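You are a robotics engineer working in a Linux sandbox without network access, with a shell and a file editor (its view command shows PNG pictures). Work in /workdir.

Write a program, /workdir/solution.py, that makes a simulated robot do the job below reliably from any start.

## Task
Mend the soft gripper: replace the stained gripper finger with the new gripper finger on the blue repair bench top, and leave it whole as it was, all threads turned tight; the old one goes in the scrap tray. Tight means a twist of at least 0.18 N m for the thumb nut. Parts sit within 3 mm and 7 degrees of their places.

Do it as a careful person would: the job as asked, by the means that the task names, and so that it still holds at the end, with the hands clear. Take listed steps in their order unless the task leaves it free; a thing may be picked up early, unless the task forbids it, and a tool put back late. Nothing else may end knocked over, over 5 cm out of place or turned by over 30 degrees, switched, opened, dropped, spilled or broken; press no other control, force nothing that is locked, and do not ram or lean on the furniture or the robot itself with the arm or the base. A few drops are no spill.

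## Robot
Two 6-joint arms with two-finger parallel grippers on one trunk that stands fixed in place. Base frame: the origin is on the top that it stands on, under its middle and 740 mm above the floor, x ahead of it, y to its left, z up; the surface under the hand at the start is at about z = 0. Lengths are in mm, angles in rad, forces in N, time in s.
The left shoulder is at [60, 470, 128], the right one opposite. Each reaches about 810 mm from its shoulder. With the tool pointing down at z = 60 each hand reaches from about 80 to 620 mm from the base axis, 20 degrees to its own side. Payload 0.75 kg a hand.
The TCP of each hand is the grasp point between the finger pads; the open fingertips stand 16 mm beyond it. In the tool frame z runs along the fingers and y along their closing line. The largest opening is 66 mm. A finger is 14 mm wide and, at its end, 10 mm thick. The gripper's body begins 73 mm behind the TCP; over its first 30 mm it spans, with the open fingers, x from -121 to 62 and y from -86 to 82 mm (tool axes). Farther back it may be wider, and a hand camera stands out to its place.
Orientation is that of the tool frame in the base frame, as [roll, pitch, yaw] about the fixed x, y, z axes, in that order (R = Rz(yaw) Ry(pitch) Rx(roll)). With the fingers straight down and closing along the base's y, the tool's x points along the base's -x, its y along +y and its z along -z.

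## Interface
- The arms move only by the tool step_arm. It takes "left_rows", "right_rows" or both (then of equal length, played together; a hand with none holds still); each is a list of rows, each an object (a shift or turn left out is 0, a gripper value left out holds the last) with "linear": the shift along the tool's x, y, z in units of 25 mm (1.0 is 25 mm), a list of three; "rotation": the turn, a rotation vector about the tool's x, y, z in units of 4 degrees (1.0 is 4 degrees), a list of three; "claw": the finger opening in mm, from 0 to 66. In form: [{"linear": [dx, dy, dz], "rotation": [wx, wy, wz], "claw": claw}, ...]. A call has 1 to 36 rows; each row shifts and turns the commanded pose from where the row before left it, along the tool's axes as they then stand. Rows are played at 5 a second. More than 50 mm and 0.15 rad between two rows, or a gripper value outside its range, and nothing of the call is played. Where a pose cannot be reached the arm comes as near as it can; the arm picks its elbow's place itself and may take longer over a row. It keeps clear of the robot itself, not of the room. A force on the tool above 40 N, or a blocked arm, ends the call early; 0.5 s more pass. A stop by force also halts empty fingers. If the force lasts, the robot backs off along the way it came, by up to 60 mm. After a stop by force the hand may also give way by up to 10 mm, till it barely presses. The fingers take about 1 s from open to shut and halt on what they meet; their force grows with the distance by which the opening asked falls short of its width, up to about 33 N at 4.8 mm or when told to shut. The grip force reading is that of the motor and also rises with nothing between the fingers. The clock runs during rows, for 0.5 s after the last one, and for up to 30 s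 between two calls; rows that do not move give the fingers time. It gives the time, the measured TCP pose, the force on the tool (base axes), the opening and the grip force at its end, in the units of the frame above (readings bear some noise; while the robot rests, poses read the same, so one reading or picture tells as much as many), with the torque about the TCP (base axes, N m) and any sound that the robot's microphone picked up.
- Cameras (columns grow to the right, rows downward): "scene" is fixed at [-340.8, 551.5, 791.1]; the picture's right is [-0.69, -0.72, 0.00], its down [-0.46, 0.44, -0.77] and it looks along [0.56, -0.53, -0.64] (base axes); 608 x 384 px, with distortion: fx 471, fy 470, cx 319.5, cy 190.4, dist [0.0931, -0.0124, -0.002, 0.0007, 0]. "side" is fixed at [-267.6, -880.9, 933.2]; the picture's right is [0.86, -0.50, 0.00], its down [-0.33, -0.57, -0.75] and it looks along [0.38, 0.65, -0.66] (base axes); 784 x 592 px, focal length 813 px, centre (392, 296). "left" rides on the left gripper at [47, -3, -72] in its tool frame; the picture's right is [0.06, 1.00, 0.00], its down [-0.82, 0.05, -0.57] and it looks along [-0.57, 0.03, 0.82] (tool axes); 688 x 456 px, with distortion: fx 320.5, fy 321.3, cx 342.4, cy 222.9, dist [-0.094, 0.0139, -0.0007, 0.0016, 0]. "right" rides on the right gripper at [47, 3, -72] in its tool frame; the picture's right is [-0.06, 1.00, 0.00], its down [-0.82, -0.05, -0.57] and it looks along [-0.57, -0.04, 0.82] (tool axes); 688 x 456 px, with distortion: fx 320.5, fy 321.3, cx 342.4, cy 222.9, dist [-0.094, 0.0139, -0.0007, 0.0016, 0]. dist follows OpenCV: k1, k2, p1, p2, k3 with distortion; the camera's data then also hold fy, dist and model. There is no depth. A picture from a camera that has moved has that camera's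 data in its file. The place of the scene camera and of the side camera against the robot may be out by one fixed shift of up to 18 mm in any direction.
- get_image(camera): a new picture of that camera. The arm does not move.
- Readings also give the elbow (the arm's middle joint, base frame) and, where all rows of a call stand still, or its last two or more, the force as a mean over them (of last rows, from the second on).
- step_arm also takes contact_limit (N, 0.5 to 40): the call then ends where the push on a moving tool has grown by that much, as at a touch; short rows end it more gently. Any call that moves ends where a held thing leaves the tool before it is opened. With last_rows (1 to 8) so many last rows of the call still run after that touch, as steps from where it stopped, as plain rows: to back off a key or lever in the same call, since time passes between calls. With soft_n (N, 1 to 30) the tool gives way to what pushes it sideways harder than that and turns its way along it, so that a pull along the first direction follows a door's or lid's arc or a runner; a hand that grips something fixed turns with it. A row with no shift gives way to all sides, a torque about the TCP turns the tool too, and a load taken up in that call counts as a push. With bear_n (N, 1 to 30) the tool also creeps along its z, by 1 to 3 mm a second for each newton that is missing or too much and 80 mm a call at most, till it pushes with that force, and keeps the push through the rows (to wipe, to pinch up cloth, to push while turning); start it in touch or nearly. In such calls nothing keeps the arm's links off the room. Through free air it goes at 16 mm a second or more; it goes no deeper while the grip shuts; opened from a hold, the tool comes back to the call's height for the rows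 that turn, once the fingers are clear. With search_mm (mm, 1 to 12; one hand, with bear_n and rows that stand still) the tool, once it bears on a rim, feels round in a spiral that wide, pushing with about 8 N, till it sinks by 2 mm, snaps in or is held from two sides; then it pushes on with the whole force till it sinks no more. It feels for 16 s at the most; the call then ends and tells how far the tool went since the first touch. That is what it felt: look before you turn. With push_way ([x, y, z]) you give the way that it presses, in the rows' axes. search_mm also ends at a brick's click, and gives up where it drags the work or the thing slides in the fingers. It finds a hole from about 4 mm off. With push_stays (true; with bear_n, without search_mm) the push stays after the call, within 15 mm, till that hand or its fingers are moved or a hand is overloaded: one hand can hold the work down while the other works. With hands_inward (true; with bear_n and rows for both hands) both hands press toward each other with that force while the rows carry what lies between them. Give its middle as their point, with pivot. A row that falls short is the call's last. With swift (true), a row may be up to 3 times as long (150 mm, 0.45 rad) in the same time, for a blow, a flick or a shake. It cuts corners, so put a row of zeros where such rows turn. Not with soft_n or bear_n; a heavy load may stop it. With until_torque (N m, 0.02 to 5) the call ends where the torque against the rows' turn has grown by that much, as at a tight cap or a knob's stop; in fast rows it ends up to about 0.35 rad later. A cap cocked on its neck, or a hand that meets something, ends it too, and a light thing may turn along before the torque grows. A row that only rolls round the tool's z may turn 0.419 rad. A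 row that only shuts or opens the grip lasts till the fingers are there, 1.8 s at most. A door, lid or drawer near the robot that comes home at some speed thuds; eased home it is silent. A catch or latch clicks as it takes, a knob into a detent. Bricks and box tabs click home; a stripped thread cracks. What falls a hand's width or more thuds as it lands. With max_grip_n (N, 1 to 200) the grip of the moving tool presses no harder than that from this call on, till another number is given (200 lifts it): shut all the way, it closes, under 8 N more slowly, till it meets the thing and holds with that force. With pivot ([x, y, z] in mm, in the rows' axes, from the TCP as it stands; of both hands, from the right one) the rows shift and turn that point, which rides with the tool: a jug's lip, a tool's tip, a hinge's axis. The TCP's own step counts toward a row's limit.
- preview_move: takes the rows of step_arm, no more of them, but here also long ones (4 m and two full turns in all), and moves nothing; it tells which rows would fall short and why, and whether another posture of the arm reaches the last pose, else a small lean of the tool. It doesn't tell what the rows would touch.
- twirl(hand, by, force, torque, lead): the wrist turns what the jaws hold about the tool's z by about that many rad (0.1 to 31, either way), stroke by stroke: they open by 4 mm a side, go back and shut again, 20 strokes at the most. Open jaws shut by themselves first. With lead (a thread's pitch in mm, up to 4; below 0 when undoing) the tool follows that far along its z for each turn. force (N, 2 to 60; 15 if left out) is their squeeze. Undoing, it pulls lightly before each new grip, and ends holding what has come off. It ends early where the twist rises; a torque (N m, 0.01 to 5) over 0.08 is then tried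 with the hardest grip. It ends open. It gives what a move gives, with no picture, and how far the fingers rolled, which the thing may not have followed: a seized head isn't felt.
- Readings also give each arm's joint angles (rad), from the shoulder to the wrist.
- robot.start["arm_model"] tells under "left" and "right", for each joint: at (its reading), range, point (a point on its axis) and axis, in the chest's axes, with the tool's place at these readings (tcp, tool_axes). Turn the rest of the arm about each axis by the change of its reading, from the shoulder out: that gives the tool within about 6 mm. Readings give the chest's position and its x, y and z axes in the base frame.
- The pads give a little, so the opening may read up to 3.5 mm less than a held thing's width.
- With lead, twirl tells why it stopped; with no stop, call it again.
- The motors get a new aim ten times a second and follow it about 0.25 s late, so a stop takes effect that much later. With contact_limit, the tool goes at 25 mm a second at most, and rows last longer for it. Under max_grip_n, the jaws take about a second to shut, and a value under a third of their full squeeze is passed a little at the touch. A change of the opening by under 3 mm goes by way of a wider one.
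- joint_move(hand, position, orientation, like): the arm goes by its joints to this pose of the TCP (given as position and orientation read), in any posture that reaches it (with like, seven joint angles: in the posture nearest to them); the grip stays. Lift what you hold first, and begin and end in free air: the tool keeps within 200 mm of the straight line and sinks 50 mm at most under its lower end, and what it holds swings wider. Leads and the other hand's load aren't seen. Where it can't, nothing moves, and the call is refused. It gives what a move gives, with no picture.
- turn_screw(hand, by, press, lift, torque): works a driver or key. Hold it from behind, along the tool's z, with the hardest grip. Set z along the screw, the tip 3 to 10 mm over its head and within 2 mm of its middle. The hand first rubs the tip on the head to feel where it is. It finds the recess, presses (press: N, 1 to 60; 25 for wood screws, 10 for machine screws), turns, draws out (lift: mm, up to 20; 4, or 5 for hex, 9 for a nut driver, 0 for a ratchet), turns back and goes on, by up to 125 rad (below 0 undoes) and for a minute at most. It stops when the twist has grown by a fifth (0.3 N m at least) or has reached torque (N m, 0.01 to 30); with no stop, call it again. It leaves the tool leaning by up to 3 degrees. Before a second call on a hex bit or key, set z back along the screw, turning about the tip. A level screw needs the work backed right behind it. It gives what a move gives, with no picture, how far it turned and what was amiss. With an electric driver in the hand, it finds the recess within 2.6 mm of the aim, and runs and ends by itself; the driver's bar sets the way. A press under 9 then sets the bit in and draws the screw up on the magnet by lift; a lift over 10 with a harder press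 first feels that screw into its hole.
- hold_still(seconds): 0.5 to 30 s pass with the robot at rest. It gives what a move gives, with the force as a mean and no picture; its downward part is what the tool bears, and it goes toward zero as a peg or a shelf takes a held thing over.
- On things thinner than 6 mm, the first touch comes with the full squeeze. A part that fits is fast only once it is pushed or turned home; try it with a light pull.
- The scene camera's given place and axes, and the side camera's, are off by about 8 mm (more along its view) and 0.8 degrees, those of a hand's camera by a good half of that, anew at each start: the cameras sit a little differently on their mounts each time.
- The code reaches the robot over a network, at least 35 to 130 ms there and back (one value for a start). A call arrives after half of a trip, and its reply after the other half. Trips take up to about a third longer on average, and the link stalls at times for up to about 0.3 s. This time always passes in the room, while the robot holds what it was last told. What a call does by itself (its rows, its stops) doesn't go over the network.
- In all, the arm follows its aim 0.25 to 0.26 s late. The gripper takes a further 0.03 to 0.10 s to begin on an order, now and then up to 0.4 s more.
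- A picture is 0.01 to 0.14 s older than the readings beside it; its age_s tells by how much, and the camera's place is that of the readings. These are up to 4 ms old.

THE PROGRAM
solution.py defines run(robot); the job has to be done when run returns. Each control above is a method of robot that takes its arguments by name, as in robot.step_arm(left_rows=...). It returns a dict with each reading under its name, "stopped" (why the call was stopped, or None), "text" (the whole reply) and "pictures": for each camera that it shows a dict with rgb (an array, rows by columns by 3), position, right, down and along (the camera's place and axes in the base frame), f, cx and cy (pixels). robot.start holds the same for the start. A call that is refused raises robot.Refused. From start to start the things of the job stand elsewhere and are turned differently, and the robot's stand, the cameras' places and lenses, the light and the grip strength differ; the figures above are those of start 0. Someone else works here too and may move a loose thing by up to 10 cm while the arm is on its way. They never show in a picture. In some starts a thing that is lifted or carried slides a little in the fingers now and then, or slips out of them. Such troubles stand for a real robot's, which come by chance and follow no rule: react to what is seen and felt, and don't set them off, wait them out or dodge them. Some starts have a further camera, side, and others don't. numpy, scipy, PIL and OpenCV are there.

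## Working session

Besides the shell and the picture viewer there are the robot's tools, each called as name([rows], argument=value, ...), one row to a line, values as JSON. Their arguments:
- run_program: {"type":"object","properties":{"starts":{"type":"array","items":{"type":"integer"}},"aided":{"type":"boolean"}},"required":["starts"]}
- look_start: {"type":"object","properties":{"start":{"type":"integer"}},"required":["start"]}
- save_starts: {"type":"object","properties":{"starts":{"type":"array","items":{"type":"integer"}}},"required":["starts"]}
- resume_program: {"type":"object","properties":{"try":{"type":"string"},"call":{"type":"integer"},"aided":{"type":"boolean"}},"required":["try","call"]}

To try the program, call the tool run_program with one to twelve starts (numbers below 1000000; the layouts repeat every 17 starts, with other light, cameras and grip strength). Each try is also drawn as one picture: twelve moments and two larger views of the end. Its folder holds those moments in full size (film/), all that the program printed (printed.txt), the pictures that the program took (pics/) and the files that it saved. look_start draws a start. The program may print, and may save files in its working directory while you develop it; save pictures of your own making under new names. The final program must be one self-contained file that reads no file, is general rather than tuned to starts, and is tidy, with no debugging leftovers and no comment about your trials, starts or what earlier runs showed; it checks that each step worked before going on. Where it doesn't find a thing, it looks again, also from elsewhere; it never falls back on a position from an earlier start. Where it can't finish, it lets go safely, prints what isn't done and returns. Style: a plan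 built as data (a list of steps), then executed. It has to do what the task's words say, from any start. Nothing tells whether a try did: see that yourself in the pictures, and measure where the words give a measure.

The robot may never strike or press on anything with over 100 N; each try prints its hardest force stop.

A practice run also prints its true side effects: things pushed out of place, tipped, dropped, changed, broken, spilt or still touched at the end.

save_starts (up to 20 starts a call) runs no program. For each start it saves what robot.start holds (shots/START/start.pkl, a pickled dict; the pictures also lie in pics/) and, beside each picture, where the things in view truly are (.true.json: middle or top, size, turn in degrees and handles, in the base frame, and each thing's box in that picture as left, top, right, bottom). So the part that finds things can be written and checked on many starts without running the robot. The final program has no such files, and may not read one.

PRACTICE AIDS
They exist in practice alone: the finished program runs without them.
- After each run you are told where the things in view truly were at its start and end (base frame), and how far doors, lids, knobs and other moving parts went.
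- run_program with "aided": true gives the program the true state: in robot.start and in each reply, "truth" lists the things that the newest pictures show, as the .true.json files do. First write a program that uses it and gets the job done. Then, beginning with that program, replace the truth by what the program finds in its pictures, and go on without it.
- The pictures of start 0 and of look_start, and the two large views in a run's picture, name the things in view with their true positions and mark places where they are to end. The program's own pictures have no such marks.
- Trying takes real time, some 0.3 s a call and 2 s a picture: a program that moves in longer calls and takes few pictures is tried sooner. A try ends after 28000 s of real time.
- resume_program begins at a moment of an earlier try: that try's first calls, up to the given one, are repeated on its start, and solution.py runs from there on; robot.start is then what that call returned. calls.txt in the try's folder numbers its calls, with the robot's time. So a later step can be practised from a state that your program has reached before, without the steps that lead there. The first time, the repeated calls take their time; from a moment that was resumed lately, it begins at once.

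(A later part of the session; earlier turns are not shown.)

run_program(starts=[160,161,162,163,164,165,166,167,168,169,170,171])

```text
start 160: the program ran to its end; ended at 633 s after 388 calls; force stops 0; side effects: none; picture: runs/033_start160/film.png
truly, at the start (base frame, mm): gripper finger middle [139.0, 87.0, 40.0], turned 90.0 degrees; gripper finger middle [139.0, 271.0, 10.0], turned 30.0 degrees; clamp collar middle [182.0, 88.0, 57.0], turned -90.0 degrees; clamp collar middle [182.0, 12.0, 57.0], turned -90.0 degrees; thumb nut middle [182.0, 88.0, 72.0], turned -90.0 degrees; thumb nut middle [182.0, 12.0, 72.0], turned -90.0 degrees; stained gripper finger middle [139.0, 13.0, 40.0], turned -90.0 degrees; grip scrap top [120.0, -230.0, 4.0], turned -90.0 degrees; scrap tray middle [120.0, -230.0, 15.0], turned -90.0 degrees; leaflet middle [501.0, 390.0, 133.0], turned -89.0 degrees
truly, at the end (base frame, mm): gripper finger middle [139.0, 87.0, 40.0], turned 90.0 degrees; gripper finger middle [139.0, 14.0, 40.0], turned -91.0 degrees; clamp collar middle [182.0, 88.0, 57.0], turned -90.0 degrees; clamp collar middle [182.0, 12.0, 57.0], turned -136.0 degrees; thumb nut middle [182.0, 88.0, 72.0], turned -111.0 degrees; thumb nut middle [182.0, 12.0, 72.0], turned -141.0 degrees; stained gripper finger middle [129.0, -230.0, 14.0], turned -90.0 degrees; grip scrap top [120.0, -230.0, 4.0], turned -90.0 degrees; scrap tray middle [120.0, -230.0, 15.0], turned -90.0 degrees; leaflet middle [501.0, 390.0, 133.0], turned -89.0 degrees
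find how the right camera sits
find how the left camera sits
find the soft gripper
find where the left hand truly is
find the scrap tray
unscrew the thumb nut
set the thumb nut aside
  the right hand was stopped on its way
  the thumb nut is no longer in the jaws
set the collar aside
put the stained finger in the scrap tray
see that the thumb nut is out of the way
see that the collar is out of the way
fit the new finger
  the new finger has slid in the jaws
put the collar back
start the thumb nut on its thread
screw the thumb nut down tight
see that the other thumb nut is tight too
see that the stained finger still lies in the tray
move the hands clear
Done: the new finger is fitted, both thumb nuts are tight, and the stained finger lies in the scrap tray.

start 161: the program ran to its end; ended at 617 s after 357 calls; force stops 0; side effects: none; picture: runs/033_start161/film.png
truly, at the start (base frame, mm): gripper finger middle [139.0, 37.0, 40.0], turned 90.0 degrees; gripper finger middle [92.0, 246.0, 10.0], turned 92.0 degrees; clamp collar middle [182.0, 38.0, 57.0], turned -90.0 degrees; clamp collar middle [182.0, -38.0, 57.0], turned -90.0 degrees; thumb nut middle [182.0, 38.0, 72.0], turned -90.0 degrees; thumb nut middle [182.0, -38.0, 72.0], turned -90.0 degrees; stained gripper finger middle [138.0, -37.0, 40.0], turned -90.0 degrees; grip scrap top [120.0, -280.0, 4.0], turned -90.0 degrees; leaflet middle [449.0, 244.0, 133.0], turned -79.0 degrees; scrap tray middle [120.0, -280.0, 15.0], turned -90.0 degrees
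truly, at the end (base frame, mm): gripper finger middle [139.0, 37.0, 40.0], turned 90.0 degrees; gripper finger middle [138.0, -37.0, 40.0], turned -90.0 degrees; clamp collar middle [182.0, 38.0, 57.0], turned -90.0 degrees; clamp collar middle [182.0, -38.0, 57.0], turned -119.0 degrees; thumb nut middle [182.0, 38.0, 72.0], turned -113.0 degrees; thumb nut middle [182.0, -38.0, 72.0], turned -163.0 degrees; stained gripper finger middle [114.0, -279.0, 14.0], turned -88.0 degrees; grip scrap top [120.0, -280.0, 4.0], turned -90.0 degrees; scrap tray middle [120.0, -280.0, 15.0], turned -90.0 degrees; leaflet middle [449.0, 244.0, 133.0], turned -79.0 degrees
find how the right camera sits
find how the left camera sits
find the soft gripper
find where the left hand truly is
find the scrap tray
unscrew the thumb nut
set the thumb nut aside
set the collar aside
put the stained finger in the scrap tray
see that the thumb nut is out of the way
see that the collar is out of the way
fit the new finger
put the collar back
start the thumb nut on its thread
screw the thumb nut down tight
see that the other thumb nut is tight too
see that the stained finger still lies in the tray
move the hands clear
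Done: the new finger is fitted, both thumb nuts are tight, and the stained finger lies in the scrap tray.

start 162: the program ran to its end; ended at 587 s after 361 calls; force stops 0; side effects: none; picture: runs/033_start162/film.png
truly, at the start (base frame, mm): gripper finger middle [139.0, 87.0, 40.0], turned 90.0 degrees; gripper finger middle [217.0, 272.0, 10.0], turned -162.0 degrees; clamp collar middle [182.0, 88.0, 57.0], turned -90.0 degrees; clamp collar middle [182.0, 12.0, 57.0], turned -90.0 degrees; thumb nut middle [182.0, 88.0, 72.0], turned -90.0 degrees; thumb nut middle [182.0, 12.0, 72.0], turned -90.0 degrees; stained gripper finger middle [139.0, 13.0, 40.0], turned -90.0 degrees; grip scrap top [120.0, -230.0, 4.0], turned -90.0 degrees; leaflet middle [436.0, 321.0, 133.0], turned -93.0 degrees; scrap tray middle [120.0, -230.0, 15.0], turned -90.0 degrees
truly, at the end (base frame, mm): gripper finger middle [139.0, 87.0, 40.0], turned 90.0 degrees; gripper finger middle [138.0, 13.0, 40.0], turned -90.0 degrees; clamp collar middle [182.0, 88.0, 57.0], turned -90.0 degrees; clamp collar middle [182.0, 12.0, 57.0], turned -91.0 degrees; thumb nut middle [182.0, 88.0, 72.0], turned -111.0 degrees; thumb nut middle [182.0, 12.0, 72.0], turned -146.0 degrees; stained gripper finger middle [123.0, -230.0, 14.0], turned -91.0 degrees; grip scrap top [120.0, -230.0, 4.0], turned -90.0 degrees; scrap tray middle [120.0, -230.0, 15.0], turned -90.0 degrees; leaflet middle [436.0, 321.0, 133.0], turned -93.0 degrees
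find how the right camera sits
find how the left camera sits
find the soft gripper
find where the left hand truly is
find the scrap tray
unscrew the thumb nut
set the thumb nut aside
set the collar aside
put the stained finger in the scrap tray
see that the thumb nut is out of the way
see that the collar is out of the way
fit the new finger
put the collar back
start the thumb nut on its thread
screw the thumb nut down tight
see that the other thumb nut is tight too
see that the stained finger still lies in the tray
move the hands clear
Done: the new finger is fitted, both thumb nuts are tight, and the stained finger lies in the scrap tray.

start 163: the program ran to its end; ended at 548 s after 337 calls; force stops 0; side effects: none; picture: runs/033_start163/film.png
truly, at the start (base frame, mm): gripper finger middle [138.0, 37.0, 40.0], turned 90.0 degrees; gripper finger middle [95.0, 153.0, 10.0], turned -58.0 degrees; clamp collar middle [182.0, 38.0, 57.0], turned -90.0 degrees; clamp collar middle [182.0, -38.0, 57.0], turned -90.0 degrees; thumb nut middle [182.0, 38.0, 72.0], turned -90.0 degrees; thumb nut middle [182.0, -38.0, 72.0], turned -90.0 degrees; stained gripper finger middle [138.0, -37.0, 40.0], turned -90.0 degrees; grip scrap top [120.0, -280.0, 4.0], turned -90.0 degrees; leaflet middle [457.0, 223.0, 133.0], turned -87.0 degrees; scrap tray middle [120.0, -280.0, 15.0], turned -90.0 degrees
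truly, at the end (base frame, mm): gripper finger middle [138.0, 37.0, 40.0], turned 90.0 degrees; gripper finger middle [138.0, -36.0, 40.0], turned -90.0 degrees; clamp collar middle [182.0, 38.0, 57.0], turned -90.0 degrees; clamp collar middle [182.0, -39.0, 57.0], turned 180.0 degrees; thumb nut middle [182.0, 38.0, 72.0], turned -112.0 degrees; thumb nut middle [182.0, -38.0, 72.0], turned 175.0 degrees; stained gripper finger middle [122.0, -280.0, 14.0], turned -88.0 degrees; grip scrap top [120.0, -280.0, 4.0], turned -90.0 degrees; scrap tray middle [120.0, -280.0, 15.0], turned -90.0 degrees; leaflet middle [457.0, 223.0, 133.0], turned -87.0 degrees
find how the right camera sits
find how the left camera sits
find the soft gripper
find where the left hand truly is
find the scrap tray
unscrew the thumb nut
set the thumb nut aside
set the collar aside
put the stained finger in the scrap tray
see that the thumb nut is out of the way
see that the collar is out of the way
fit the new finger
put the collar back
start the thumb nut on its thread
screw the thumb nut down tight
see that the other thumb nut is tight too
see that the stained finger still lies in the tray
move the hands clear
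Done: the new finger is fitted, both thumb nuts are tight, and the stained finger lies in the scrap tray.

start 164: the program ran to its end; ended at 579 s after 344 calls; force stops 0; side effects: none; picture: runs/033_start164/film.png
truly, at the start (base frame, mm): gripper finger middle [139.0, 37.0, 40.0], turned 90.0 degrees; gripper finger middle [41.0, 224.0, 10.0], turned -180.0 degrees; clamp collar middle [182.0, 38.0, 57.0], turned -90.0 degrees; clamp collar middle [182.0, -38.0, 57.0], turned -90.0 degrees; thumb nut middle [182.0, 38.0, 72.0], turned -90.0 degrees; thumb nut middle [182.0, -38.0, 72.0], turned -90.0 degrees; stained gripper finger middle [138.0, -37.0, 40.0], turned -90.0 degrees; grip scrap top [120.0, -280.0, 4.0], turned -90.0 degrees; leaflet middle [391.0, 344.0, 133.0], turned -87.0 degrees; scrap tray middle [120.0, -280.0, 15.0], turned -90.0 degrees
truly, at the end (base frame, mm): gripper finger middle [139.0, 37.0, 40.0], turned 90.0 degrees; gripper finger middle [139.0, -37.0, 40.0], turned -90.0 degrees; clamp collar middle [182.0, 38.0, 57.0], turned -90.0 degrees; clamp collar middle [182.0, -39.0, 57.0], turned 177.0 degrees; thumb nut middle [182.0, 38.0, 72.0], turned -113.0 degrees; thumb nut middle [182.0, -38.0, 72.0], turned -112.0 degrees; stained gripper finger middle [121.0, -281.0, 14.0], turned -90.0 degrees; grip scrap top [120.0, -280.0, 4.0], turned -90.0 degrees; leaflet middle [391.0, 344.0, 133.0], turned -87.0 degrees; scrap tray middle [120.0, -280.0, 15.0], turned -90.0 degrees
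find how the right camera sits
find how the left camera sits
find the soft gripper
find where the left hand truly is
find the scrap tray
unscrew the thumb nut
set the thumb nut aside
set the collar aside
put the stained finger in the scrap tray
see that the thumb nut is out of the way
see that the collar is out of the way
fit the new finger
put the collar back
  the jaws missed the collar
start the thumb nut on its thread
screw the thumb nut down tight
see that the other thumb nut is tight too
see that the stained finger still lies in the tray
move the hands clear
Done: the new finger is fitted, both thumb nuts are tight, and the stained finger lies in the scrap tray.

start 165: the program ran to its end; ended at 575 s after 340 calls; force stops 0; side effects: none; picture: runs/033_start165/film.png
truly, at the start (base frame, mm): gripper finger middle [139.0, 37.0, 40.0], turned 90.0 degrees; gripper finger middle [86.0, 289.0, 10.0], turned -26.0 degrees; clamp collar middle [182.0, 38.0, 57.0], turned -90.0 degrees; clamp collar middle [182.0, -38.0, 57.0], turned -90.0 degrees; thumb nut middle [182.0, 38.0, 72.0], turned -90.0 degrees; thumb nut middle [182.0, -38.0, 72.0], turned -90.0 degrees; stained gripper finger middle [138.0, -37.0, 40.0], turned -90.0 degrees; grip scrap top [120.0, -280.0, 4.0], turned -90.0 degrees; leaflet middle [469.0, 223.0, 133.0], turned -99.0 degrees; scrap tray middle [120.0, -280.0, 15.0], turned -90.0 degrees
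truly, at the end (base frame, mm): gripper finger middle [139.0, 37.0, 40.0], turned 90.0 degrees; gripper finger middle [139.0, -37.0, 40.0], turned -90.0 degrees; clamp collar middle [182.0, 38.0, 57.0], turned -90.0 degrees; clamp collar middle [182.0, -38.0, 57.0], turned -120.0 degrees; thumb nut middle [182.0, 38.0, 72.0], turned -111.0 degrees; thumb nut middle [182.0, -38.0, 72.0], turned -102.0 degrees; stained gripper finger middle [117.0, -279.0, 14.0], turned -89.0 degrees; grip scrap top [120.0, -280.0, 4.0], turned -90.0 degrees; scrap tray middle [120.0, -280.0, 15.0], turned -90.0 degrees; leaflet middle [469.0, 223.0, 133.0], turned -99.0 degrees
find how the right camera sits
find how the left camera sits
find the soft gripper
find where the left hand truly is
find the scrap tray
unscrew the thumb nut
set the thumb nut aside
set the collar aside
put the stained finger in the scrap tray
see that the thumb nut is out of the way
see that the collar is out of the way
fit the new finger
put the collar back
start the thumb nut on its thread
screw the thumb nut down tight
see that the other thumb nut is tight too
see that the stained finger still lies in the tray
move the hands clear
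Done: the new finger is fitted, both thumb nuts are tight, and the stained finger lies in the scrap tray.

start 166: the program ran to its end; ended at 533 s after 320 calls; force stops 0; side effects: none; picture: runs/033_start166/film.png
truly, at the start (base frame, mm): gripper finger middle [139.0, 37.0, 40.0], turned 90.0 degrees; gripper finger middle [159.0, 137.0, 10.0], turned 114.0 degrees; clamp collar middle [182.0, 38.0, 57.0], turned -90.0 degrees; clamp collar middle [182.0, -38.0, 57.0], turned -90.0 degrees; thumb nut middle [182.0, 38.0, 72.0], turned -90.0 degrees; thumb nut middle [182.0, -38.0, 72.0], turned -90.0 degrees; stained gripper finger middle [138.0, -37.0, 40.0], turned -90.0 degrees; grip scrap top [120.0, -280.0, 4.0], turned -90.0 degrees; scrap tray middle [120.0, -280.0, 15.0], turned -90.0 degrees; leaflet middle [389.0, 341.0, 133.0], turned -87.0 degrees
truly, at the end (base frame, mm): gripper finger middle [139.0, 37.0, 40.0], turned 90.0 degrees; gripper finger middle [138.0, -36.0, 40.0], turned -90.0 degrees; clamp collar middle [182.0, 38.0, 57.0], turned -90.0 degrees; clamp collar middle [182.0, -37.0, 57.0], turned -120.0 degrees; thumb nut middle [182.0, 38.0, 72.0], turned -112.0 degrees; thumb nut middle [182.0, -38.0, 72.0], turned -145.0 degrees; stained gripper finger middle [116.0, -280.0, 14.0], turned -89.0 degrees; grip scrap top [120.0, -280.0, 4.0], turned -90.0 degrees; leaflet middle [389.0, 341.0, 133.0], turned -87.0 degrees; scrap tray middle [120.0, -280.0, 15.0], turned -90.0 degrees
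find how the right camera sits
find how the left camera sits
find the soft gripper
find where the left hand truly is
find the scrap tray
unscrew the thumb nut
set the thumb nut aside
set the collar aside
put the stained finger in the scrap tray
see that the thumb nut is out of the way
see that the collar is out of the way
fit the new finger
put the collar back
start the thumb nut on its thread
screw the thumb nut down tight
see that the other thumb nut is tight too
see that the stained finger still lies in the tray
move the hands clear
Done: the new finger is fitted, both thumb nuts are tight, and the stained finger lies in the scrap tray.

start 167: the program ran to its end; ended at 626 s after 372 calls; force stops 0; side effects: none; picture: runs/033_start167/film.png
truly, at the start (base frame, mm): gripper finger middle [139.0, 37.0, 40.0], turned 90.0 degrees; gripper finger middle [44.0, 289.0, 10.0], turned -108.0 degrees; clamp collar middle [182.0, 38.0, 57.0], turned -90.0 degrees; clamp collar middle [182.0, -38.0, 57.0], turned -90.0 degrees; thumb nut middle [182.0, 38.0, 72.0], turned -90.0 degrees; thumb nut middle [182.0, -38.0, 72.0], turned -90.0 degrees; stained gripper finger middle [138.0, -37.0, 40.0], turned -90.0 degrees; grip scrap top [120.0, -280.0, 4.0], turned -90.0 degrees; scrap tray middle [120.0, -280.0, 15.0], turned -90.0 degrees; leaflet middle [505.0, 278.0, 133.0], turned -89.0 degrees
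truly, at the end (base frame, mm): gripper finger middle [139.0, 37.0, 40.0], turned 90.0 degrees; gripper finger middle [138.0, -36.0, 40.0], turned -91.0 degrees; clamp collar middle [182.0, 38.0, 57.0], turned -90.0 degrees; clamp collar middle [182.0, -38.0, 57.0], turned -119.0 degrees; thumb nut middle [182.0, 38.0, 72.0], turned -111.0 degrees; thumb nut middle [182.0, -38.0, 72.0], turned 36.0 degrees; stained gripper finger middle [112.0, -280.0, 14.0], turned -89.0 degrees; grip scrap top [120.0, -280.0, 4.0], turned -90.0 degrees; scrap tray middle [120.0, -280.0, 15.0], turned -90.0 degrees; leaflet middle [505.0, 278.0, 133.0], turned -89.0 degrees
find how the right camera sits
find how the left camera sits
find the soft gripper
find where the left hand truly is
find the scrap tray
unscrew the thumb nut
set the thumb nut aside
set the collar aside
put the stained finger in the scrap tray
see that the thumb nut is out of the way
see that the collar is out of the way
fit the new finger
put the collar back
start the thumb nut on its thread
  the thumb nut has slipped out
  the thumb nut is no longer in the jaws
  the thumb nut has slipped out
  the thumb nut is no longer in the jaws
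screw the thumb nut down tight
see that the other thumb nut is tight too
see that the stained finger still lies in the tray
move the hands clear
Done: the new finger is fitted, both thumb nuts are tight, and the stained finger lies in the scrap tray.

start 168: the program ran to its end; ended at 648 s after 383 calls; force stops 0; side effects: none; picture: runs/033_start168/film.png
truly, at the start (base frame, mm): gripper finger middle [139.0, 87.0, 40.0], turned 90.0 degrees; gripper finger middle [309.0, 183.0, 10.0], turned 97.0 degrees; clamp collar middle [182.0, 88.0, 57.0], turned -90.0 degrees; clamp collar middle [182.0, 12.0, 57.0], turned -90.0 degrees; thumb nut middle [182.0, 88.0, 72.0], turned -90.0 degrees; thumb nut middle [182.0, 12.0, 72.0], turned -90.0 degrees; stained gripper finger middle [139.0, 13.0, 40.0], turned -90.0 degrees; grip scrap top [120.0, -230.0, 4.0], turned -90.0 degrees; scrap tray middle [120.0, -230.0, 15.0], turned -90.0 degrees; leaflet middle [519.0, 359.0, 133.0], turned -91.0 degrees
truly, at the end (base frame, mm): gripper finger middle [139.0, 87.0, 40.0], turned 90.0 degrees; gripper finger middle [139.0, 12.0, 40.0], turned -89.0 degrees; clamp collar middle [182.0, 88.0, 57.0], turned -90.0 degrees; clamp collar middle [183.0, 11.0, 57.0], turned -87.0 degrees; thumb nut middle [182.0, 88.0, 72.0], turned -113.0 degrees; thumb nut middle [182.0, 12.0, 72.0], turned 168.0 degrees; stained gripper finger middle [120.0, -230.0, 14.0], turned -89.0 degrees; grip scrap top [120.0, -230.0, 4.0], turned -90.0 degrees; scrap tray middle [120.0, -230.0, 15.0], turned -90.0 degrees; leaflet middle [519.0, 359.0, 133.0], turned -91.0 degrees
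find how the right camera sits
find how the left camera sits
find the soft gripper
find where the left hand truly is
find the scrap tray
unscrew the thumb nut
set the thumb nut aside
set the collar aside
put the stained finger in the scrap tray
see that the thumb nut is out of the way
see that the collar is out of the way
fit the new finger
put the collar back
start the thumb nut on its thread
screw the thumb nut down tight
see that the other thumb nut is tight too
see that the stained finger still lies in the tray
move the hands clear
Done: the new finger is fitted, both thumb nuts are tight, and the stained finger lies in the scrap tray.

start 169: the program ran to its end; ended at 581 s after 353 calls; force stops 0; side effects: none; picture: runs/033_start169/film.png
truly, at the start (base frame, mm): gripper finger middle [139.0, 37.0, 40.0], turned 90.0 degrees; gripper finger middle [138.0, 168.0, 10.0], turned 113.0 degrees; clamp collar middle [182.0, 38.0, 57.0], turned -90.0 degrees; clamp collar middle [182.0, -38.0, 57.0], turned -90.0 degrees; thumb nut middle [182.0, 38.0, 72.0], turned -90.0 degrees; thumb nut middle [182.0, -38.0, 72.0], turned -90.0 degrees; stained gripper finger middle [138.0, -37.0, 40.0], turned -90.0 degrees; grip scrap top [120.0, -280.0, 4.0], turned -90.0 degrees; leaflet middle [475.0, 210.0, 133.0], turned -80.0 degrees; scrap tray middle [120.0, -280.0, 15.0], turned -90.0 degrees
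truly, at the end (base frame, mm): gripper finger middle [139.0, 37.0, 40.0], turned 90.0 degrees; gripper finger middle [138.0, -36.0, 40.0], turned -90.0 degrees; clamp collar middle [182.0, 38.0, 57.0], turned -90.0 degrees; clamp collar middle [182.0, -38.0, 57.0], turned -120.0 degrees; thumb nut middle [182.0, 38.0, 72.0], turned -113.0 degrees; thumb nut middle [182.0, -38.0, 72.0], turned -162.0 degrees; stained gripper finger middle [116.0, -280.0, 14.0], turned -90.0 degrees; grip scrap top [120.0, -280.0, 4.0], turned -90.0 degrees; scrap tray middle [120.0, -280.0, 15.0], turned -90.0 degrees; leaflet middle [475.0, 210.0, 133.0], turned -80.0 degrees
find how the right camera sits
find how the left camera sits
find the soft gripper
find where the left hand truly is
find the scrap tray
unscrew the thumb nut
set the thumb nut aside
set the collar aside
put the stained finger in the scrap tray
see that the thumb nut is out of the way
see that the collar is out of the way
fit the new finger
put the collar back
start the thumb nut on its thread
screw the thumb nut down tight
see that the other thumb nut is tight too
see that the stained finger still lies in the tray
move the hands clear
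Done: the new finger is fitted, both thumb nuts are tight, and the stained finger lies in the scrap tray.

start 170: the program ran to its end; ended at 613 s after 356 calls; force stops 1, the hardest at 40 N; side effects: none; picture: runs/033_start170/film.png
truly, at the start (base frame, mm): gripper finger middle [138.0, 37.0, 40.0], turned 90.0 degrees; gripper finger middle [215.0, 254.0, 10.0], turned 141.0 degrees; clamp collar middle [182.0, 38.0, 57.0], turned -90.0 degrees; clamp collar middle [182.0, -38.0, 57.0], turned -90.0 degrees; thumb nut middle [182.0, 38.0, 72.0], turned -90.0 degrees; thumb nut middle [182.0, -38.0, 72.0], turned -90.0 degrees; stained gripper finger middle [138.0, -37.0, 40.0], turned -90.0 degrees; grip scrap top [120.0, -280.0, 4.0], turned -90.0 degrees; scrap tray middle [120.0, -280.0, 15.0], turned -90.0 degrees; leaflet middle [486.0, 320.0, 133.0], turned -84.0 degrees
truly, at the end (base frame, mm): gripper finger middle [139.0, 37.0, 40.0], turned 90.0 degrees; gripper finger middle [138.0, -37.0, 40.0], turned -90.0 degrees; clamp collar middle [182.0, 38.0, 57.0], turned -90.0 degrees; clamp collar middle [183.0, -38.0, 57.0], turned 179.0 degrees; thumb nut middle [182.0, 38.0, 72.0], turned -113.0 degrees; thumb nut middle [182.0, -38.0, 72.0], turned -126.0 degrees; stained gripper finger middle [130.0, -282.0, 14.0], turned -90.0 degrees; grip scrap top [120.0, -280.0, 4.0], turned -90.0 degrees; scrap tray middle [120.0, -280.0, 15.0], turned -90.0 degrees; leaflet middle [486.0, 320.0, 133.0], turned -84.0 degrees
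find how the right camera sits
find how the left camera sits
find the soft gripper
find where the left hand truly is
find the scrap tray
unscrew the thumb nut
set the thumb nut aside
set the collar aside
put the stained finger in the scrap tray
see that the thumb nut is out of the way
see that the collar is out of the way
fit the new finger
put the collar back
start the thumb nut on its thread
screw the thumb nut down tight
see that the other thumb nut is tight too
see that the stained finger still lies in the tray
move the hands clear
Done: the new finger is fitted, both thumb nuts are tight, and the stained finger lies in the scrap tray.

start 171: the program ran to its end; ended at 548 s after 330 calls; force stops 0; side effects: none; picture: runs/033_start171/film.png
truly, at the start (base frame, mm): gripper finger middle [139.0, 37.0, 40.0], turned 90.0 degrees; gripper finger middle [171.0, 170.0, 10.0], turned 66.0 degrees; clamp collar middle [182.0, 38.0, 57.0], turned -90.0 degrees; clamp collar middle [182.0, -38.0, 57.0], turned -90.0 degrees; thumb nut middle [182.0, 38.0, 72.0], turned -90.0 degrees; thumb nut middle [182.0, -38.0, 72.0], turned -90.0 degrees; stained gripper finger middle [138.0, -37.0, 40.0], turned -90.0 degrees; grip scrap top [120.0, -280.0, 4.0], turned -90.0 degrees; leaflet middle [486.0, 252.0, 133.0], turned -83.0 degrees; scrap tray middle [120.0, -280.0, 15.0], turned -90.0 degrees
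truly, at the end (base frame, mm): gripper finger middle [139.0, 37.0, 40.0], turned 90.0 degrees; gripper finger middle [138.0, -36.0, 40.0], turned -90.0 degrees; clamp collar middle [182.0, 38.0, 57.0], turned -90.0 degrees; clamp collar middle [183.0, -38.0, 57.0], turned 180.0 degrees; thumb nut middle [182.0, 38.0, 72.0], turned -112.0 degrees; thumb nut middle [182.0, -38.0, 72.0], turned -115.0 degrees; stained gripper finger middle [125.0, -277.0, 14.0], turned -92.0 degrees; grip scrap top [120.0, -280.0, 4.0], turned -90.0 degrees; scrap tray middle [120.0, -280.0, 15.0], turned -90.0 degrees; leaflet middle [486.0, 252.0, 133.0], turned -83.0 degrees
find how the right camera sits
find how the left camera sits
find the soft gripper
find where the left hand truly is
find the scrap tray
unscrew the thumb nut
set the thumb nut aside
set the collar aside
put the stained finger in the scrap tray
see that the thumb nut is out of the way
see that the collar is out of the way
fit the new finger
put the collar back
start the thumb nut on its thread
screw the thumb nut down tight
see that the other thumb nut is tight too
see that the stained finger still lies in the tray
move the hands clear
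Done: the new finger is fitted, both thumb nuts are tight, and the stained finger lies in the scrap tray.
```

```bash
cd /workdir && wc -l solution.py && python3 -m py_compile solution.py && echo compiled && ls && ls runs | tail -15 && grep -n "open(\|pickle\|truth\|np.load\|imwrite\|\.save(" solution.py | head
```

```text
1577 solution.py
compiled
MV.pkl
NOM.pkl
V.pkl
__pycache__
build.sh
cs.pkl
dev.py
devlog.py
e.py
e1.py
e2.py
e3.py
e4.py
e5.py
e6.py
e7.py
e8.py
e9.py
ed.py
inj.py
ins.sh
kp.py
lagan.py
mk.sh
mont.py
pics
rank0.pkl
rank1.pkl
raw.py
runs
shots
solution.py
src
src_014
src_019
src_022
src_023
src_030
src_032
src_033
st.sh
start0
sum.sh
t1.py
t10.py
t11.py
t12.py
t13.py
t14.py
t15.py
t16.py
t17.py
t18.py
t19.py
t2.py
t20.py
t21.py
t22.py
t23.py
t24.py
t25.py
t26.py
t27.py
t28.py
t29.py
t3.py
t30.py
t31.py
t32.py
t33.py
t34.py
t35.py
t36.py
t37.py
t38.py
t39.py
t4.py
t40.py
t41.py
t41_0.txt
t41_1.txt
t42.py
t43.py
t5.py
t6.py
t7.py
t8.py
t9.py
tr.sh
trace.py
trk.py
v
vl.py
x.py
xc.py
xlib.py
xp.sh
032_start209
032_start210
032_start211
033_start160
033_start161
033_start162
033_start163
033_start164
033_start165
033_start166
033_start167
033_start168
033_start169
033_start170
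033_start171
```

```bash
cd /workdir && ls runs/033_start170 && cat runs/033_start170/printed.txt | head -50 && grep -n -i "stop\|force" runs/033_start170/calls.txt | head -30; wc -l runs/033_start170/calls.txt
```

```text
calls.txt
film
film.png
pics
printed.txt
solution.py
find how the right camera sits
find how the left camera sits
find the soft gripper
find where the left hand truly is
find the scrap tray
unscrew the thumb nut
set the thumb nut aside
set the collar aside
put the stained finger in the scrap tray
see that the thumb nut is out of the way
see that the collar is out of the way
fit the new finger
put the collar back
start the thumb nut on its thread
screw the thumb nut down tight
see that the other thumb nut is tight too
see that the stained finger still lies in the tray
move the hands clear
Done: the new finger is fitted, both thumb nuts are tight, and the stained finger lies in the scrap tray.
356 runs/033_start170/calls.txt
```

```bash
cd /workdir && cmp solution.py runs/033_start170/solution.py && echo same; cut -c1-220 runs/033_start170/calls.txt | sed -n 1,356p | awk '{print}' | cut -c1-110 | head -120
```

```text
same
1 3.0 s step_arm
2 4.9 s step_arm
3 8.2 s step_arm
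4 8.3 s get_image
5 11.3 s step_arm
6 11.4 s get_image
7 13.9 s step_arm
8 17.4 s step_arm
9 17.5 s get_image
10 21.7 s step_arm
11 24.0 s step_arm
12 24.1 s get_image
13 25.6 s step_arm
14 30.2 s step_arm
15 30.4 s get_image
16 33.3 s step_arm
17 34.4 s step_arm
18 36.5 s step_arm
19 37.5 s step_arm
20 38.8 s step_arm
21 39.8 s step_arm
22 41.0 s step_arm
23 42.3 s step_arm
24 46.1 s step_arm
25 47.8 s step_arm
26 51.6 s step_arm
27 52.6 s step_arm
28 54.1 s step_arm
29 55.5 s step_arm
30 59.4 s step_arm
31 60.6 s step_arm
32 64.4 s step_arm
33 65.5 s step_arm
34 66.9 s step_arm
35 70.8 s step_arm
36 72.8 s step_arm
37 76.7 s step_arm
38 77.9 s step_arm
39 81.7 s step_arm
40 83.8 s step_arm
41 84.6 s joint_move
42 86.3 s step_arm
43 90.1 s step_arm
44 91.2 s step_arm
45 92.2 s step_arm
46 93.2 s step_arm
47 94.5 s step_arm
48 98.3 s step_arm
49 100.3 s step_arm
50 101.2 s joint_move
51 102.4 s step_arm
52 106.3 s step_arm
53 107.8 s step_arm
54 111.6 s step_arm
55 113.6 s step_arm
56 114.5 s joint_move
57 116.5 s step_arm
58 120.4 s step_arm
59 121.8 s step_arm
60 125.7 s step_arm
61 127.7 s step_arm
62 128.5 s joint_move
63 129.8 s step_arm
64 130.9 s step_arm
65 131.0 s get_image
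66 131.7 s preview_move
67 136.3 s step_arm
68 138.8 s step_arm
69 138.9 s get_image
70 142.1 s step_arm
71 142.9 s joint_move
72 144.2 s step_arm
73 146.8 s step_arm
74 153.8 s step_arm
75 154.0 s get_image
76 155.7 s step_arm
77 158.1 s step_arm
78 158.2 s get_image
79 160.9 s step_arm
80 162.4 s step_arm
81 164.3 s step_arm
82 165.7 s step_arm
83 167.4 s step_arm
84 167.6 s get_image
85 168.2 s preview_move
86 172.8 s step_arm
87 175.5 s step_arm
88 175.6 s get_image
89 178.1 s step_arm
90 178.9 s joint_move
91 180.2 s step_arm
92 182.8 s step_arm
93 187.4 s step_arm
94 187.6 s get_image
95 189.4 s step_arm
96 191.7 s step_arm
97 192.9 s step_arm
98 193.0 s get_image
99 195.5 s step_arm
100 197.0 s step_arm
101 198.9 s step_arm
102 200.3 s step_arm
103 202.3 s step_arm
104 203.4 s step_arm
105 203.5 s get_image
106 206.0 s step_arm
107 207.5 s step_arm
108 209.0 s step_arm
109 209.1 s get_image
110 209.5 s preview_move
111 210.7 s step_arm
112 212.2 s step_arm
113 212.3 s get_image
114 215.0 s step_arm
115 215.8 s joint_move
116 217.2 s step_arm
117 219.9 s step_arm
118 221.9 s step_arm
119 222.0 s get_image
120 223.3 s step_arm
```

View /workdir/runs/033_start170/film.png

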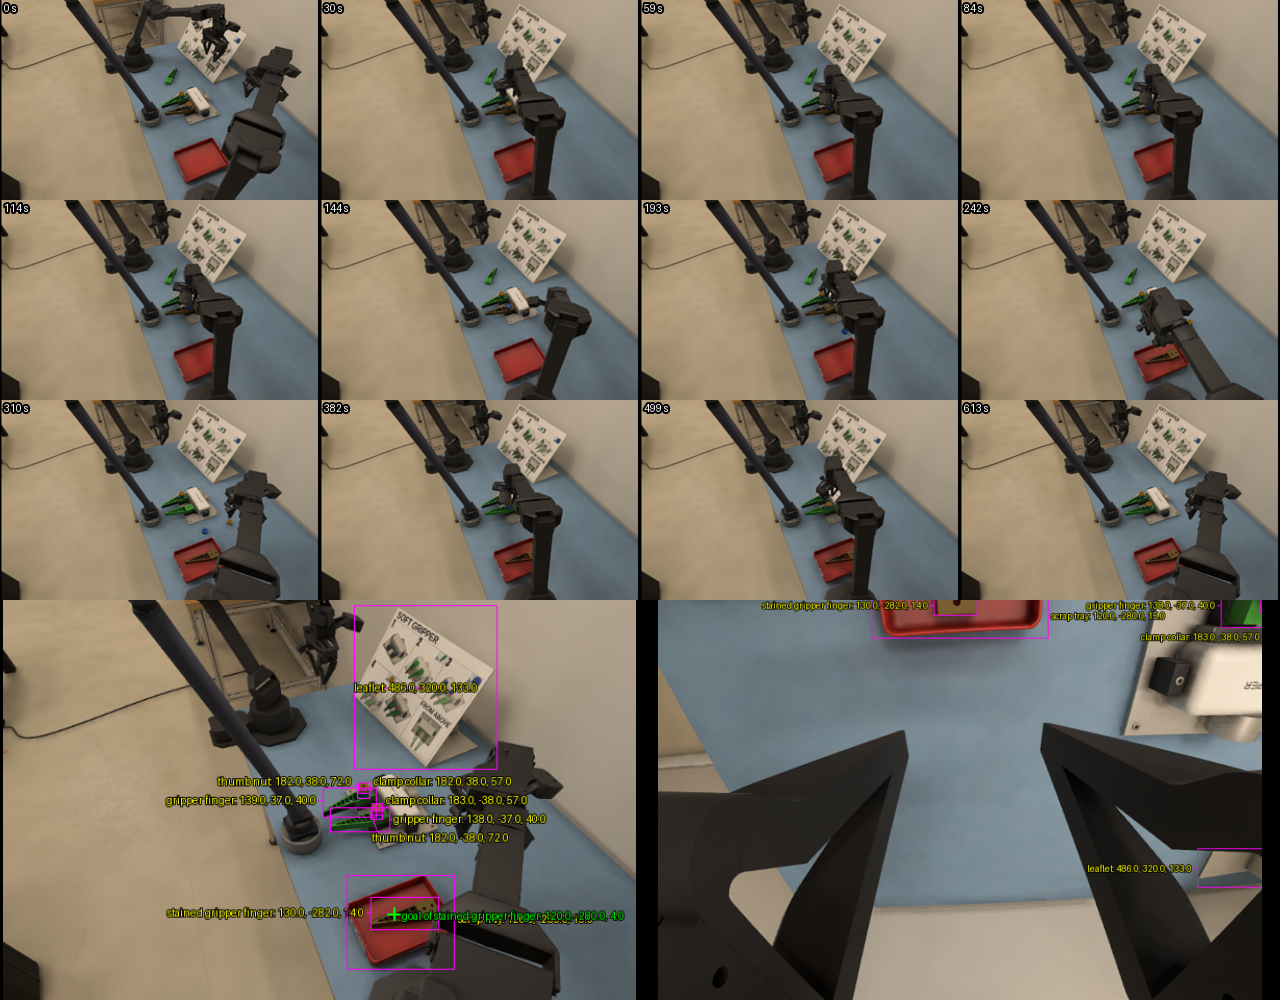

